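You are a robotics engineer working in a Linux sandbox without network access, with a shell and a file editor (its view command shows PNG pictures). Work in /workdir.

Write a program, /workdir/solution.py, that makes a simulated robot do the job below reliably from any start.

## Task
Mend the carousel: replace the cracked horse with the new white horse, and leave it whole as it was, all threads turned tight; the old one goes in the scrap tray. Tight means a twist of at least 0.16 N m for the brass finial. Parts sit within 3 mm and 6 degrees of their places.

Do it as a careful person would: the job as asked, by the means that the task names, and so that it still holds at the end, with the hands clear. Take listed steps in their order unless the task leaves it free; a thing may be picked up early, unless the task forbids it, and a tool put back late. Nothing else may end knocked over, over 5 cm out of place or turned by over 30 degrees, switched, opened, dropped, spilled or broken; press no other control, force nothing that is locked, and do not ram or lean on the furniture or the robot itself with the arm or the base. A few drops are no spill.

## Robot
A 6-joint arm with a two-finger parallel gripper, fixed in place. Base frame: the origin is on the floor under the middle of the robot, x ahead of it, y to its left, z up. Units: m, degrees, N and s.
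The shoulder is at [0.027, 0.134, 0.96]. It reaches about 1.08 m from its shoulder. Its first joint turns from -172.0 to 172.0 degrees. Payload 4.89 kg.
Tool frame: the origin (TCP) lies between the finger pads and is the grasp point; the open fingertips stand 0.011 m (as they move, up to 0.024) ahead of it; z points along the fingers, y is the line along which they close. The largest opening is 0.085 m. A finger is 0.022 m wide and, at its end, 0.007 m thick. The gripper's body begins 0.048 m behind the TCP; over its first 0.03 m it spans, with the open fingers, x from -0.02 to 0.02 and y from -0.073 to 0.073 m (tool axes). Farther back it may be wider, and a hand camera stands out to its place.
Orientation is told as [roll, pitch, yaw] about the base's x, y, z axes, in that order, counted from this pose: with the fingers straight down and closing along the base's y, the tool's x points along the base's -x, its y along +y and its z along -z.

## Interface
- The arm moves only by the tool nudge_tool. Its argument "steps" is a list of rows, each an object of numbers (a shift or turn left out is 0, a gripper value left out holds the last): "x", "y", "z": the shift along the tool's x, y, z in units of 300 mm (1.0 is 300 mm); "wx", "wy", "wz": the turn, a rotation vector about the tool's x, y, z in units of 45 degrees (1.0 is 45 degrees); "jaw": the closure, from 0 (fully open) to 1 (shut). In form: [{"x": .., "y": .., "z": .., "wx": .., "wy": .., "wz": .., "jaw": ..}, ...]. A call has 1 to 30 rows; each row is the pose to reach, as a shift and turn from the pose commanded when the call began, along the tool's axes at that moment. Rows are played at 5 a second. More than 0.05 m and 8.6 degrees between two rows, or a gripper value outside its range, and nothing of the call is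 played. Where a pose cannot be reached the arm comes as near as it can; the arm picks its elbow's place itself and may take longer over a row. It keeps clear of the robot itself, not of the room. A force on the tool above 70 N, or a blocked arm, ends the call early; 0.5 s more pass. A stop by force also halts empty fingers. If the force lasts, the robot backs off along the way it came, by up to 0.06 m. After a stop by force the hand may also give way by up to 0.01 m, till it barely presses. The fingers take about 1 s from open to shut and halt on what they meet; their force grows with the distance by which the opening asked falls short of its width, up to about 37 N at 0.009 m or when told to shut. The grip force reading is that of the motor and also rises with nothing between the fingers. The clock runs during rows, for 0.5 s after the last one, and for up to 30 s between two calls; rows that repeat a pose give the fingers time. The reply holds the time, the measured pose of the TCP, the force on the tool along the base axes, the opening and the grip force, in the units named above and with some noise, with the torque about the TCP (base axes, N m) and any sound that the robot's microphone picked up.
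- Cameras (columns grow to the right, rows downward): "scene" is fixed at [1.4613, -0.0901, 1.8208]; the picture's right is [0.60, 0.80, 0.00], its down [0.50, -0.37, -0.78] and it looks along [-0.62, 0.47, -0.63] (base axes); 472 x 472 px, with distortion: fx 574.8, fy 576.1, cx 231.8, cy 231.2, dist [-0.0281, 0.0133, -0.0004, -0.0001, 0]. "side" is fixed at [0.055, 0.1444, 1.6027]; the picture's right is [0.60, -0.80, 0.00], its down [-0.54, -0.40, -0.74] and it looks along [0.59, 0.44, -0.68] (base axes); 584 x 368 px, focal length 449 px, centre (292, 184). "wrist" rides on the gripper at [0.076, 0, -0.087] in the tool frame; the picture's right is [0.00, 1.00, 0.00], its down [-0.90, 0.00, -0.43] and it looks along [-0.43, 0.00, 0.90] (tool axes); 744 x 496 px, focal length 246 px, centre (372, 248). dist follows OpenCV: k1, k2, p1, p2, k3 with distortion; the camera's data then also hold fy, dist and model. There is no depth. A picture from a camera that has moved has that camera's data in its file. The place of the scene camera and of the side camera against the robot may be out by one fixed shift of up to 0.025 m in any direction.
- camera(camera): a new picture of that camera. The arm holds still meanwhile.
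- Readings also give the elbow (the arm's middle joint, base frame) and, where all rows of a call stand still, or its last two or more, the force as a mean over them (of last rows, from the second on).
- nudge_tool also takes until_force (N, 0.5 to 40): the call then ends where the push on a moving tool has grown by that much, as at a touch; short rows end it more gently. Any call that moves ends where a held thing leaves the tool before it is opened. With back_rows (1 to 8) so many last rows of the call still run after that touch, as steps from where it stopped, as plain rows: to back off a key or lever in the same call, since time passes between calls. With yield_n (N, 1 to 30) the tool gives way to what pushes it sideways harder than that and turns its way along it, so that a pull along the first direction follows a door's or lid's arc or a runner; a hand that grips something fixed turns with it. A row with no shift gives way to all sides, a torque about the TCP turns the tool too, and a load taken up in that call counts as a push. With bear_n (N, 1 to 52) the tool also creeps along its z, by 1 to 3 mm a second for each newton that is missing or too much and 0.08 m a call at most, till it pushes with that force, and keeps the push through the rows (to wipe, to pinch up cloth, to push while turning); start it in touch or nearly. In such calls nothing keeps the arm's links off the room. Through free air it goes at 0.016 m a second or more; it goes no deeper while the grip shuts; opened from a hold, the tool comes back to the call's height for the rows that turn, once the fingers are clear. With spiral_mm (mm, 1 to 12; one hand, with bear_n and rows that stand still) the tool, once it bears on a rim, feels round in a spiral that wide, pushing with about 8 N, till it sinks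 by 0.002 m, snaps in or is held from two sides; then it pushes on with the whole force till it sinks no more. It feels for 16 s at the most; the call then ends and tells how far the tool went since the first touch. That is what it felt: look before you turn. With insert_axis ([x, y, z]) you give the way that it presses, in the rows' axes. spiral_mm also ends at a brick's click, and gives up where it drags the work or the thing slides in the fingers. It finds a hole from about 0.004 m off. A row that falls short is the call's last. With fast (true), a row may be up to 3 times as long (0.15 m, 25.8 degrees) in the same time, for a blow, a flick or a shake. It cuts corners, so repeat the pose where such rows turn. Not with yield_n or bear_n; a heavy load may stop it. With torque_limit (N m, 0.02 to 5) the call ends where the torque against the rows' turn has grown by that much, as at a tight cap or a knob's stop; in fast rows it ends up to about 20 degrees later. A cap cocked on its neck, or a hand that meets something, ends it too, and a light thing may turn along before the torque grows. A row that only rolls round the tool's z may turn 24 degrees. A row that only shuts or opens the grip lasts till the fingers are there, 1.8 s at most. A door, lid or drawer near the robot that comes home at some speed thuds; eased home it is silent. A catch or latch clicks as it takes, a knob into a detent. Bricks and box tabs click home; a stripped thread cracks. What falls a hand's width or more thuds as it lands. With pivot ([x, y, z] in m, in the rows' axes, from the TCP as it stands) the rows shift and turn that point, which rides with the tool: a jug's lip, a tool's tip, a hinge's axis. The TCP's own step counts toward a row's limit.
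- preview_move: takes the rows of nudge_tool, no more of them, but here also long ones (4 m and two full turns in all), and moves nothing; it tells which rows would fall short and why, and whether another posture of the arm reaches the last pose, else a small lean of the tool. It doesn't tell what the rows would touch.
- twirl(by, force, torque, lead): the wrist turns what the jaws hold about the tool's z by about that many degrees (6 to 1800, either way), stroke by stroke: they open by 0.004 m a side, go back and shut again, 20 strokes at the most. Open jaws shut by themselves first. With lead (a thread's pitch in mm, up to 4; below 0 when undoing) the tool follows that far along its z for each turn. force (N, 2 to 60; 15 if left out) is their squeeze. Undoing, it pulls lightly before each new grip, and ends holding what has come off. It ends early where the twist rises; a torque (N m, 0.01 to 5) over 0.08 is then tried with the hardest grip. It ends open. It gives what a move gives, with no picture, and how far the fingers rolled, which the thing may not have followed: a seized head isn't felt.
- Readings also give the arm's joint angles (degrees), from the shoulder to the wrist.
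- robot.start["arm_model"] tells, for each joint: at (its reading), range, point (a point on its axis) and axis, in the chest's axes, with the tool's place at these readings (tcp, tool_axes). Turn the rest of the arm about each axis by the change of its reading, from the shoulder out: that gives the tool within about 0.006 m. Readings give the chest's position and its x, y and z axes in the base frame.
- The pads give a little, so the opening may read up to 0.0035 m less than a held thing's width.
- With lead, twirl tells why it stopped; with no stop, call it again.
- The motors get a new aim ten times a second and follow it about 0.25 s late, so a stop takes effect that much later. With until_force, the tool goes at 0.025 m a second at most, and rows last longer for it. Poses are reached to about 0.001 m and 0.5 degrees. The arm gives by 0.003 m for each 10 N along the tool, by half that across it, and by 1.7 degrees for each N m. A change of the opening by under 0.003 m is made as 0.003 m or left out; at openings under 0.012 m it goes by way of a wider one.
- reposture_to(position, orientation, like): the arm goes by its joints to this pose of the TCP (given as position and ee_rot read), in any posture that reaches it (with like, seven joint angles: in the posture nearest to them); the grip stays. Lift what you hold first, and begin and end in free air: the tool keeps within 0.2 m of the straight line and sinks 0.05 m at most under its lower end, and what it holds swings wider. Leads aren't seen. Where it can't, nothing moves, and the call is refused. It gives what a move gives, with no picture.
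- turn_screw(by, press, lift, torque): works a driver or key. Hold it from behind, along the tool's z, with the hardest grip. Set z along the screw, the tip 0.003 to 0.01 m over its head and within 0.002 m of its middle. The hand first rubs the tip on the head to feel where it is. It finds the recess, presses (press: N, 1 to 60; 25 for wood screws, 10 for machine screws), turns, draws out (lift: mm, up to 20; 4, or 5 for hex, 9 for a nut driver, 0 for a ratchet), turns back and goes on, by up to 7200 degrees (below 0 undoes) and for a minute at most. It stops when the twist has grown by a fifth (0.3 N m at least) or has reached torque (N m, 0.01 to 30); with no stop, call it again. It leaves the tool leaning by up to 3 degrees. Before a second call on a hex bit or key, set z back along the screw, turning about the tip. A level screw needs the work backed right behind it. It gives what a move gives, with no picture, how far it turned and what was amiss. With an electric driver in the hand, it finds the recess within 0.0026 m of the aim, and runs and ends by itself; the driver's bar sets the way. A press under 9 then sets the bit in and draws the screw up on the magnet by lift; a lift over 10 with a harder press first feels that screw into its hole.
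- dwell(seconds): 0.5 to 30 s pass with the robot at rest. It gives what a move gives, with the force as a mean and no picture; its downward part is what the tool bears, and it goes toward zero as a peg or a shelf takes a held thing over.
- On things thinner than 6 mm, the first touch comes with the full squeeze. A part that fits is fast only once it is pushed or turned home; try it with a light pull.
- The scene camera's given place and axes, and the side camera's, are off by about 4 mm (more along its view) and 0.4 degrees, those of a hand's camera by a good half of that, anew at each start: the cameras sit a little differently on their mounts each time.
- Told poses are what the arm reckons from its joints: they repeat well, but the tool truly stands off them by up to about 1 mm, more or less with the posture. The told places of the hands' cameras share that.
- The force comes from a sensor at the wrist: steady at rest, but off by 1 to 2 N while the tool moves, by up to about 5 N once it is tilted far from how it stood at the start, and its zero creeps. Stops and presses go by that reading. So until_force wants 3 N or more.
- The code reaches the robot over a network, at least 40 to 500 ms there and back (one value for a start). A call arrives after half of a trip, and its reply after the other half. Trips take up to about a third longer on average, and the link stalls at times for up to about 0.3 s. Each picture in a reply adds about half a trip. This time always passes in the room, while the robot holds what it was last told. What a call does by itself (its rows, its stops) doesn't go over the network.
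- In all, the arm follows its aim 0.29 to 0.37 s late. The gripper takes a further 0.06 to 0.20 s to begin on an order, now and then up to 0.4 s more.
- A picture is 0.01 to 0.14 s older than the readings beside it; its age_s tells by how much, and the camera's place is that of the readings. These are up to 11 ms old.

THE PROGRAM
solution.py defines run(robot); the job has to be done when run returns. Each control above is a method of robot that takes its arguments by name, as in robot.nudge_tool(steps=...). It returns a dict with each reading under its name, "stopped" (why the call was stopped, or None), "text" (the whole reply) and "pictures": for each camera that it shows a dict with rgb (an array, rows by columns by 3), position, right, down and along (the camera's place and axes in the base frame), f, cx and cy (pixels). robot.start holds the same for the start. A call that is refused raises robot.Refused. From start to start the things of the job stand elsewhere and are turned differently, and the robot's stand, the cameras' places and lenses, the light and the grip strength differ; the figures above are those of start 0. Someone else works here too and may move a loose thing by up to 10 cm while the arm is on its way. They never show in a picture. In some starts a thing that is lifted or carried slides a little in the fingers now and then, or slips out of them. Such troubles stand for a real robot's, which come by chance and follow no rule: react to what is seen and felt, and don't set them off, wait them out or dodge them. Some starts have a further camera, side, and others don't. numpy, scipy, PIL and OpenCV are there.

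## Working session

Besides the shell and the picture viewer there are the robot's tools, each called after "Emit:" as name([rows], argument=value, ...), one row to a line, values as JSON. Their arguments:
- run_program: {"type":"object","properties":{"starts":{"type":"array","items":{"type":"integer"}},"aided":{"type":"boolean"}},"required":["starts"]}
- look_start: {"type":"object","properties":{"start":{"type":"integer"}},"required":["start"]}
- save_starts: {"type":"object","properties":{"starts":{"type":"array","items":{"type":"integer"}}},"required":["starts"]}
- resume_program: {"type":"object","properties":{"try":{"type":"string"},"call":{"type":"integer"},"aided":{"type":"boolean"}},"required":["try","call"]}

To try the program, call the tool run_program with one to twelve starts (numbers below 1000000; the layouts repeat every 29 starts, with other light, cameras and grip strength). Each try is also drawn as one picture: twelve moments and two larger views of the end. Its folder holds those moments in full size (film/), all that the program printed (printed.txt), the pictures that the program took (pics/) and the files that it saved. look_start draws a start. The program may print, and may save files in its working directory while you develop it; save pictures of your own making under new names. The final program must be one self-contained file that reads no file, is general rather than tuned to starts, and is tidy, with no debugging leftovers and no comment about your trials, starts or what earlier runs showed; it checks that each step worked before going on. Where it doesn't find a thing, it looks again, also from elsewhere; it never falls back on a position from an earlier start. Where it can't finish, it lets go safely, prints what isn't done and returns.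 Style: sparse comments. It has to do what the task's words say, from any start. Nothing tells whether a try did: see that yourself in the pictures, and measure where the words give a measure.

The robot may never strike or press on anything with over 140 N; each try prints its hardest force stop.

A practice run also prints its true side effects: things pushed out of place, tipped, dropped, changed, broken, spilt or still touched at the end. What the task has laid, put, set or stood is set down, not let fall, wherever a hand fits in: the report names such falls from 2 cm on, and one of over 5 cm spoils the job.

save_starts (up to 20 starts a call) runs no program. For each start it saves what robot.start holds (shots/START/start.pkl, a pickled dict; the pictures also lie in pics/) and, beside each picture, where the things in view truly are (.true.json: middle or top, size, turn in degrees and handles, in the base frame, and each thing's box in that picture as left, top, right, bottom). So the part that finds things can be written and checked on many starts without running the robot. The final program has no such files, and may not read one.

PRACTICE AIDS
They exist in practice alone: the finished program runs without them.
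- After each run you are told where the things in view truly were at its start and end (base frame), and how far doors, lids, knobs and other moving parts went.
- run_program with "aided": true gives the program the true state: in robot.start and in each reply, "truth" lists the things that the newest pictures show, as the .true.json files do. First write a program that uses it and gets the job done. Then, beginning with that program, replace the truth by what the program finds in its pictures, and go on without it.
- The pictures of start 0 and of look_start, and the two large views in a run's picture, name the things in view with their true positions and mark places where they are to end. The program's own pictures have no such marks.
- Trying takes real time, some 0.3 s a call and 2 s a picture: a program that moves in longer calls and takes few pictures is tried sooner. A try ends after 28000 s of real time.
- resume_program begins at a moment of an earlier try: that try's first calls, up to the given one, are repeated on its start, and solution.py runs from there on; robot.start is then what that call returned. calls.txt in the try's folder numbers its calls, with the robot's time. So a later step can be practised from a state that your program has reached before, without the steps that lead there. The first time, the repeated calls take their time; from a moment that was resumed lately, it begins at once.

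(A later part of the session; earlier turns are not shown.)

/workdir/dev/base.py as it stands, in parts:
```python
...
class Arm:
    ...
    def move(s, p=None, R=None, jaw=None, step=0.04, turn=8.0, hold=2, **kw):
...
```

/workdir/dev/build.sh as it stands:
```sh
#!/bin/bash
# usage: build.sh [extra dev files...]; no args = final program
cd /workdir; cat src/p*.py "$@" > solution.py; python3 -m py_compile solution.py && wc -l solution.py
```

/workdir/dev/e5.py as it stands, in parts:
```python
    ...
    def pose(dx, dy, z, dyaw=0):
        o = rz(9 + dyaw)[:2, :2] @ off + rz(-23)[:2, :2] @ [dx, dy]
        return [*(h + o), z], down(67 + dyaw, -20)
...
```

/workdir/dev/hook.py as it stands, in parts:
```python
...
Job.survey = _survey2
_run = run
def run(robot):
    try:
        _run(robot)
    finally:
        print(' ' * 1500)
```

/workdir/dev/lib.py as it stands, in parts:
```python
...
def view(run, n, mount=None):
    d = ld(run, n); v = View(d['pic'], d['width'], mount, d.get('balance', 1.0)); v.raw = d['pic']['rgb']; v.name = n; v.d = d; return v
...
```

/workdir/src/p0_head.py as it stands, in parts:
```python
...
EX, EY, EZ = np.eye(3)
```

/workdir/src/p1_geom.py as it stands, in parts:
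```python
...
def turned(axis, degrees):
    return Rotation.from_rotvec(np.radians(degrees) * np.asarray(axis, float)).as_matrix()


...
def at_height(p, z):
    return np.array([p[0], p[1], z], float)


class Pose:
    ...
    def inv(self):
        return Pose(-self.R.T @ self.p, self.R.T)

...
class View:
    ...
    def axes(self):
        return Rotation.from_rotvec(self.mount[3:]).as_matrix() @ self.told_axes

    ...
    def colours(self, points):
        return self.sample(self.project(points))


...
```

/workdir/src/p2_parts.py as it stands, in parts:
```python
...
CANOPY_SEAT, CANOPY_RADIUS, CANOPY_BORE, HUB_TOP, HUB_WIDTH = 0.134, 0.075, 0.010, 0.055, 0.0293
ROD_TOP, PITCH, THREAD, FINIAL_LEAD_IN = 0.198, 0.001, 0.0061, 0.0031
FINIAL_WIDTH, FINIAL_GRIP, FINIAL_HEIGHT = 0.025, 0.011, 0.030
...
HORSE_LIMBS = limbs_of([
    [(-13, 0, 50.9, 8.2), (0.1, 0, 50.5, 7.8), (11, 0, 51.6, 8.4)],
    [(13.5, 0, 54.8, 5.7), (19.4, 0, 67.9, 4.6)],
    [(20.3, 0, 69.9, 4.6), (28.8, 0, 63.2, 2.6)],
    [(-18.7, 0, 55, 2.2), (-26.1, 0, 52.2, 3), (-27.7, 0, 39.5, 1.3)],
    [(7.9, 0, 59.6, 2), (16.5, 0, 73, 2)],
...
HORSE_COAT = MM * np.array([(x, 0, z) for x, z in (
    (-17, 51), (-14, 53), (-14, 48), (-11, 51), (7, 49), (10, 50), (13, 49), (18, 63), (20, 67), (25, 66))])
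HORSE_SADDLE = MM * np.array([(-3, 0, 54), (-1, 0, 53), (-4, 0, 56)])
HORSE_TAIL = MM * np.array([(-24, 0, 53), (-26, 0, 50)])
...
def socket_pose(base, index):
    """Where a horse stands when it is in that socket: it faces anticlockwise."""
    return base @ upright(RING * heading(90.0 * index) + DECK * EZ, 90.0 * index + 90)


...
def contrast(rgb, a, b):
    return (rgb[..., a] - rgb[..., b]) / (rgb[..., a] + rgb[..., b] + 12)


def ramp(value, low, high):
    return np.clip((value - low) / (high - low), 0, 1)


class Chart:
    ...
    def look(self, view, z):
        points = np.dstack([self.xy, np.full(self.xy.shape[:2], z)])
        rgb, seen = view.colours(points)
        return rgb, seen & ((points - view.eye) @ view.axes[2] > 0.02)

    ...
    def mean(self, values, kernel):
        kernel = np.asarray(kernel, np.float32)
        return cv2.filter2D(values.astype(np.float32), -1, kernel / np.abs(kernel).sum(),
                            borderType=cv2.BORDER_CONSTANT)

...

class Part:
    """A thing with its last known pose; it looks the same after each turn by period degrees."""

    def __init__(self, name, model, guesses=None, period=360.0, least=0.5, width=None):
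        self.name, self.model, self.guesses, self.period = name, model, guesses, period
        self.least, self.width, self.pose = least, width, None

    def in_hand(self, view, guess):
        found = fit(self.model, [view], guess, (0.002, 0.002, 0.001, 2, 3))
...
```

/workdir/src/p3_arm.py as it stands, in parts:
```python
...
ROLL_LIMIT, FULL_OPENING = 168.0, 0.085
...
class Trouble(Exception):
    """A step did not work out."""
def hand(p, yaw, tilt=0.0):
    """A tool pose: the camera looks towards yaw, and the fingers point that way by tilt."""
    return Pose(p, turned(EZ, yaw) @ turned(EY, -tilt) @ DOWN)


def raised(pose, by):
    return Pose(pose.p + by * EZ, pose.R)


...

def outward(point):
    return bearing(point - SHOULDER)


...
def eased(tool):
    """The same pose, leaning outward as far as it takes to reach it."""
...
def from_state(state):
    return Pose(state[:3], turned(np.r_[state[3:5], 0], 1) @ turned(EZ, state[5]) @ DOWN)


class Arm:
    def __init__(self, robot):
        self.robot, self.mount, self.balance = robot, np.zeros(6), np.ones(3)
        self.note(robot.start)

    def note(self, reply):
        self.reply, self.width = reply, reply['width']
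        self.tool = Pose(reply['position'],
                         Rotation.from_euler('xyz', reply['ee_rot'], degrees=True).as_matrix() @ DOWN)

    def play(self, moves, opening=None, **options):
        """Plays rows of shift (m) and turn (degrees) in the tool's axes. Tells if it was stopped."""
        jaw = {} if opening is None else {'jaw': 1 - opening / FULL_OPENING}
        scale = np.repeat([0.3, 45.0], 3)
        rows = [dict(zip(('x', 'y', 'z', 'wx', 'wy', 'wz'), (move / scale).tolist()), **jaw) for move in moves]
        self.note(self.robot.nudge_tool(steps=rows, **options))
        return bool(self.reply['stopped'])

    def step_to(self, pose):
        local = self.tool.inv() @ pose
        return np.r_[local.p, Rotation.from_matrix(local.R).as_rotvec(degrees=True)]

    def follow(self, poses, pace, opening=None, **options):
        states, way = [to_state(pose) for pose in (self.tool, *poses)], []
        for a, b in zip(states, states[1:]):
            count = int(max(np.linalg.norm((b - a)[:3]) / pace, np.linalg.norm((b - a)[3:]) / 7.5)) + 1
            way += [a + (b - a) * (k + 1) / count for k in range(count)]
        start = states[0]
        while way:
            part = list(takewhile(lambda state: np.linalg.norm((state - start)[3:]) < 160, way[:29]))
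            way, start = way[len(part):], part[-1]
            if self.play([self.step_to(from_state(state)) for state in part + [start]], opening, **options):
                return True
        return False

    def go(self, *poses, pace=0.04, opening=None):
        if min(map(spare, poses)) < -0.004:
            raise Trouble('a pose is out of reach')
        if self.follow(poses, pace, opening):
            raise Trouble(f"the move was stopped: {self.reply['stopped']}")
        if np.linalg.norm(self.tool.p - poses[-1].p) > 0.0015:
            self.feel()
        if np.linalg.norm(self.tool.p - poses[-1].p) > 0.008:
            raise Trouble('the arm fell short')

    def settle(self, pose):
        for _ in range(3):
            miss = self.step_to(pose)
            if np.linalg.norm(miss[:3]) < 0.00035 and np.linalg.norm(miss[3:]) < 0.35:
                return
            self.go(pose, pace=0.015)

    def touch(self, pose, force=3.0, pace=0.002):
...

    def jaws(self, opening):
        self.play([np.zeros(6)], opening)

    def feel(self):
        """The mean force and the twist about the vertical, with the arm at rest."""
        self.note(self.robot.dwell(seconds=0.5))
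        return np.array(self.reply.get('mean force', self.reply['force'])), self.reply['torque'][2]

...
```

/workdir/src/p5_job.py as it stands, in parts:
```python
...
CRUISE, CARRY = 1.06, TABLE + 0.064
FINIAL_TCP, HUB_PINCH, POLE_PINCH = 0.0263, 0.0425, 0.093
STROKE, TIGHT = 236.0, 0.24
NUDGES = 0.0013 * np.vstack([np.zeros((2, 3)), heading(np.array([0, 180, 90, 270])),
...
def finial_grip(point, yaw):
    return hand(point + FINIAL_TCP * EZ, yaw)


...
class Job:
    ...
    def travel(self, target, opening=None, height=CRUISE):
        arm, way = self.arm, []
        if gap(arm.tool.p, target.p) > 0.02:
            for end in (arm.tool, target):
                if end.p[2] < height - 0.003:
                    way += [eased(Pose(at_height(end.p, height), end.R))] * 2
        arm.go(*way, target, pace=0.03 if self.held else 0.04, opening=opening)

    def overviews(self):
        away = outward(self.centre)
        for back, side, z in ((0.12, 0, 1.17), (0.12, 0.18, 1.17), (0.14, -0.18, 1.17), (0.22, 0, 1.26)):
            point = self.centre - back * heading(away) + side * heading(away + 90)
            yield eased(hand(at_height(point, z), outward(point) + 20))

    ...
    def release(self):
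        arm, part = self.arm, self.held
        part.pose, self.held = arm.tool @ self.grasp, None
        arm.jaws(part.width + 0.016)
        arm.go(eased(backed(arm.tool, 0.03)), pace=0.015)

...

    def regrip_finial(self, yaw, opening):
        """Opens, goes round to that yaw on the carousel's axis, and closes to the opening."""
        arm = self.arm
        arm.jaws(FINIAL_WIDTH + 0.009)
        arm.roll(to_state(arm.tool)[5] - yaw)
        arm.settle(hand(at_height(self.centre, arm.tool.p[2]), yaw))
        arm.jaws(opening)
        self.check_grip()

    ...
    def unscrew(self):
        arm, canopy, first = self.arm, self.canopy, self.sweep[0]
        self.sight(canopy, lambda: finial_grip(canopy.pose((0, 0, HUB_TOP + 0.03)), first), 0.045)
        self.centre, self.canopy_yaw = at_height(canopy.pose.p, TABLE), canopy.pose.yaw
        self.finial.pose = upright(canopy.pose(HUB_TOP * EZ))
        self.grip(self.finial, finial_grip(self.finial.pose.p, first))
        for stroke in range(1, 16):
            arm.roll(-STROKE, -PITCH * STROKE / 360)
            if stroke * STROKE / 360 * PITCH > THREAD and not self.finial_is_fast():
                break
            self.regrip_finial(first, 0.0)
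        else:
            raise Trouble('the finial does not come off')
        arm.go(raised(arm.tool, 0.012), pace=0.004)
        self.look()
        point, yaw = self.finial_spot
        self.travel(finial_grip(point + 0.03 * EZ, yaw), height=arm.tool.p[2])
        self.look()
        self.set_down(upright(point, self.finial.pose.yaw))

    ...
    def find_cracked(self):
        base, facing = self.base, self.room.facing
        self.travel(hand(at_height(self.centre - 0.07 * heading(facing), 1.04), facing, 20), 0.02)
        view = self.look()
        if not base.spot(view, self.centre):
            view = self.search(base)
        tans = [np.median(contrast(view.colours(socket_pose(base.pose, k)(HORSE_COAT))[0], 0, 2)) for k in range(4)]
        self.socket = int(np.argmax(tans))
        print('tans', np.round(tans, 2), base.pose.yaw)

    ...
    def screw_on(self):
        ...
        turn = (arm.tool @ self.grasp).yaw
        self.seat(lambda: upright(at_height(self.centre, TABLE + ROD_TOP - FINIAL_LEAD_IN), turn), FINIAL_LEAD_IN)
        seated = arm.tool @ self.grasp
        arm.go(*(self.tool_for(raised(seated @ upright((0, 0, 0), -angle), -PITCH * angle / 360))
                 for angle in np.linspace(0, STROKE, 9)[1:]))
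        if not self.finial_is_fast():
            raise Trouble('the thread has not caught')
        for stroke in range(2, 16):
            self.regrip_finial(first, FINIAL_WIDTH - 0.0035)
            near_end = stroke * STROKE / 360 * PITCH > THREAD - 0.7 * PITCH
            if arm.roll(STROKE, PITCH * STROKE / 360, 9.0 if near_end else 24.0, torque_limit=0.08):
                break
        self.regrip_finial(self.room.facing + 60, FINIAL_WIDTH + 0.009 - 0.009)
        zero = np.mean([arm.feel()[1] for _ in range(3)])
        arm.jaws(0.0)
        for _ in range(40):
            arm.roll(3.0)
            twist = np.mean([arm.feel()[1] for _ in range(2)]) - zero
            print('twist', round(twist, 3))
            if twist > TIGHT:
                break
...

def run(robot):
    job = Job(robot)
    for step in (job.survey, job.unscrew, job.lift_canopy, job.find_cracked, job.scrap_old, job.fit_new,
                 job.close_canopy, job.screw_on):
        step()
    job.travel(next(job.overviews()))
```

```bash
cd /workdir; python3 - <<'E'
import re
def sub(f,a,b,n=1):
    s=open(f).read(); assert a in s,(f,a); open(f,'w').write(s.replace(a,b,n))
f='src/p3_arm.py'
sub(f,"""        self.note(robot.start)
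""","""        self.note(robot.start)
        self.aim = self.tool
""")
sub(f,"""        self.note(self.robot.nudge_tool(steps=rows, **options))
        return bool(self.reply['stopped'])

    def step_to(self, pose):
        local = self.tool.inv() @ pose
        return np.r_[local.p, Rotation.from_matrix(local.R).as_rotvec(degrees=True)]
""","""        self.note(self.robot.nudge_tool(steps=rows, **options))
        self.aim = moved(self.aim, moves[-1])
        if self.reply['stopped'] or not close(self.aim, self.tool, 0.004, 3):
            self.aim = self.tool
        elif moves[-1].any():
            self.aim = moved(self.aim, 0.3 * between(self.aim, self.tool))
        return bool(self.reply['stopped'])
""")
sub(f,"self.step_to(from_state(state))","between(self.aim, from_state(state))")
sub(f,"for pose in (self.tool, *poses)]","for pose in (self.aim, *poses)]")
sub(f,"""        if np.linalg.norm(self.tool.p - poses[-1].p) > 0.0015:
            self.feel()
        if np.linalg.norm(self.tool.p - poses[-1].p) > 0.008:
            raise Trouble('the arm fell short')

    def settle(self, pose):
        for _ in range(3):
            miss = self.step_to(pose)
            if np.linalg.norm(miss[:3]) < 0.00035 and np.linalg.norm(miss[3:]) < 0.35:
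                return
            self.go(pose, pace=0.015)
""","""        if not close(self.tool, poses[-1], 0.008, 6):
            raise Trouble('the arm fell short')

    def settle(self, pose):
        for _ in range(3):
            if not close(self.tool, pose, 0.0006, 0.7):
                self.go(pose, pace=0.015)
""")
sub(f,"""    def jaws(self""","""    def twirl(self, **options):
        self.note(self.robot.twirl(**options))
        self.aim = self.tool
        return self.reply['stopped'] or ''

    def jaws(self""")
sub(f,"""def outward(point):""","""def between(start, end):
    \"\"\"The shift (m) and turn (degrees) that lead from one pose to the other, in the first one's axes.\"\"\"
    local = start.inv() @ end
    return np.r_[local.p, Rotation.from_matrix(local.R).as_rotvec(degrees=True)]


def moved(pose, move):
    return pose @ Pose(move[:3], turned(move[3:], 1))


def close(a, b, distance, angle):
    miss = between(a, b)
    return np.linalg.norm(miss[:3]) < distance and np.linalg.norm(miss[3:]) < angle


def outward(point):""")
f='src/p2_parts.py'
sub(f,"""class Part:""","""def tanness(view, pose):
    \"\"\"The cracked horse has yellowed: this is above 0 for its coat and below 0 for a white one.\"\"\"
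    rgb = view.colours(pose(HORSE_FLESH))[0]
    warmth = contrast(rgb, 0, 2)
    coat = ramp(contrast(rgb, 0, 1), 0.16, 0.12) * ramp(np.abs(warmth - 0.14), 0.22, 0.16) * ramp(rgb[..., 1], 50, 70)
    return float((coat * (2 * ramp(warmth, 0.11, 0.16) - 1)).mean())


class Part:""")
sub(f,"""HORSE_SADDLE =""","""HORSE_FLESH = np.vstack([balls[:, :3] + 0.5 * balls[:, 3:] * way for way in (EX, EY, EZ, -EX, -EY, -EZ)
                         for balls in np.linspace(HORSE_LIMBS[:4, 0], HORSE_LIMBS[:4, 1], 3)])
HORSE_SADDLE =""")
f='src/p5_job.py'
sub(f,"""        tans = [np.median(contrast(view.colours(socket_pose(base.pose, k)(HORSE_COAT))[0], 0, 2)) for k in range(4)]
""","""        tans = [tanness(view, socket_pose(base.pose, k)) for k in range(4)]
""")
sub(f,"""    def regrip_finial(self, yaw, opening):""","""    def regrip_finial(self, yaw, rise, opening):""")
sub(f,"""        arm.settle(hand(at_height(self.centre, arm.tool.p[2]), yaw))""","""        arm.settle(finial_grip(self.canopy.pose((0, 0, HUB_TOP + np.clip(rise, 0, THREAD))), yaw))""")
sub(f,"self.regrip_finial(first, 0.0)","self.regrip_finial(first, stroke * STROKE / 360 * PITCH, 0.0)")
sub(f,"self.regrip_finial(first, FINIAL_WIDTH - 0.0035)","self.regrip_finial(first, THREAD - (stroke - 1) * STROKE / 360 * PITCH, FINIAL_WIDTH - 0.0035)")
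s=open(f).read()
a=s.index("        self.regrip_finial(self.room.facing + 60"); b=s.index("def run(robot)")
s=s[:a]+"""        self.regrip_finial(self.room.facing, 0.0, 0.0)
        for _ in range(3):
            if 'torque asked' in arm.twirl(by=120, torque=TIGHT, lead=1.0):
                break
        else:
            raise Trouble('the finial does not get tight')
        self.release()


"""+s[b:]
s=s.replace("FINIAL_TCP, HUB_PINCH, POLE_PINCH = 0.0263","FINIAL_TCP, HUB_PINCH, POLE_PINCH = 0.0259").replace("236.0, 0.24","236.0, 0.22")
open(f,'w').write(s)
f='dev/hook.py'
sub(f,"""    try:
        _run(robot)
    finally:""","""    try:
        _run(robot)
    except Trouble as t:
        print('TROUBLE', t, '#', _calls[0]); j = _job[0]; j.held = None; j.arm.robot.dwell(seconds=4)
        j.arm.go(eased(raised(j.arm.tool, 0.05)))
        for st in j.overviews():
            j.travel(st, FULL_OPENING); j.arm.look()
    finally:""")
sub(f,"_run = run","""_job = [None]; _init = Job.__init__
def _init2(self, robot): _init(self, robot); _job[0] = self
Job.__init__ = _init2
_run = run""")
E
dev/build.sh dev/hook.py
```

```text
1278 solution.py
```

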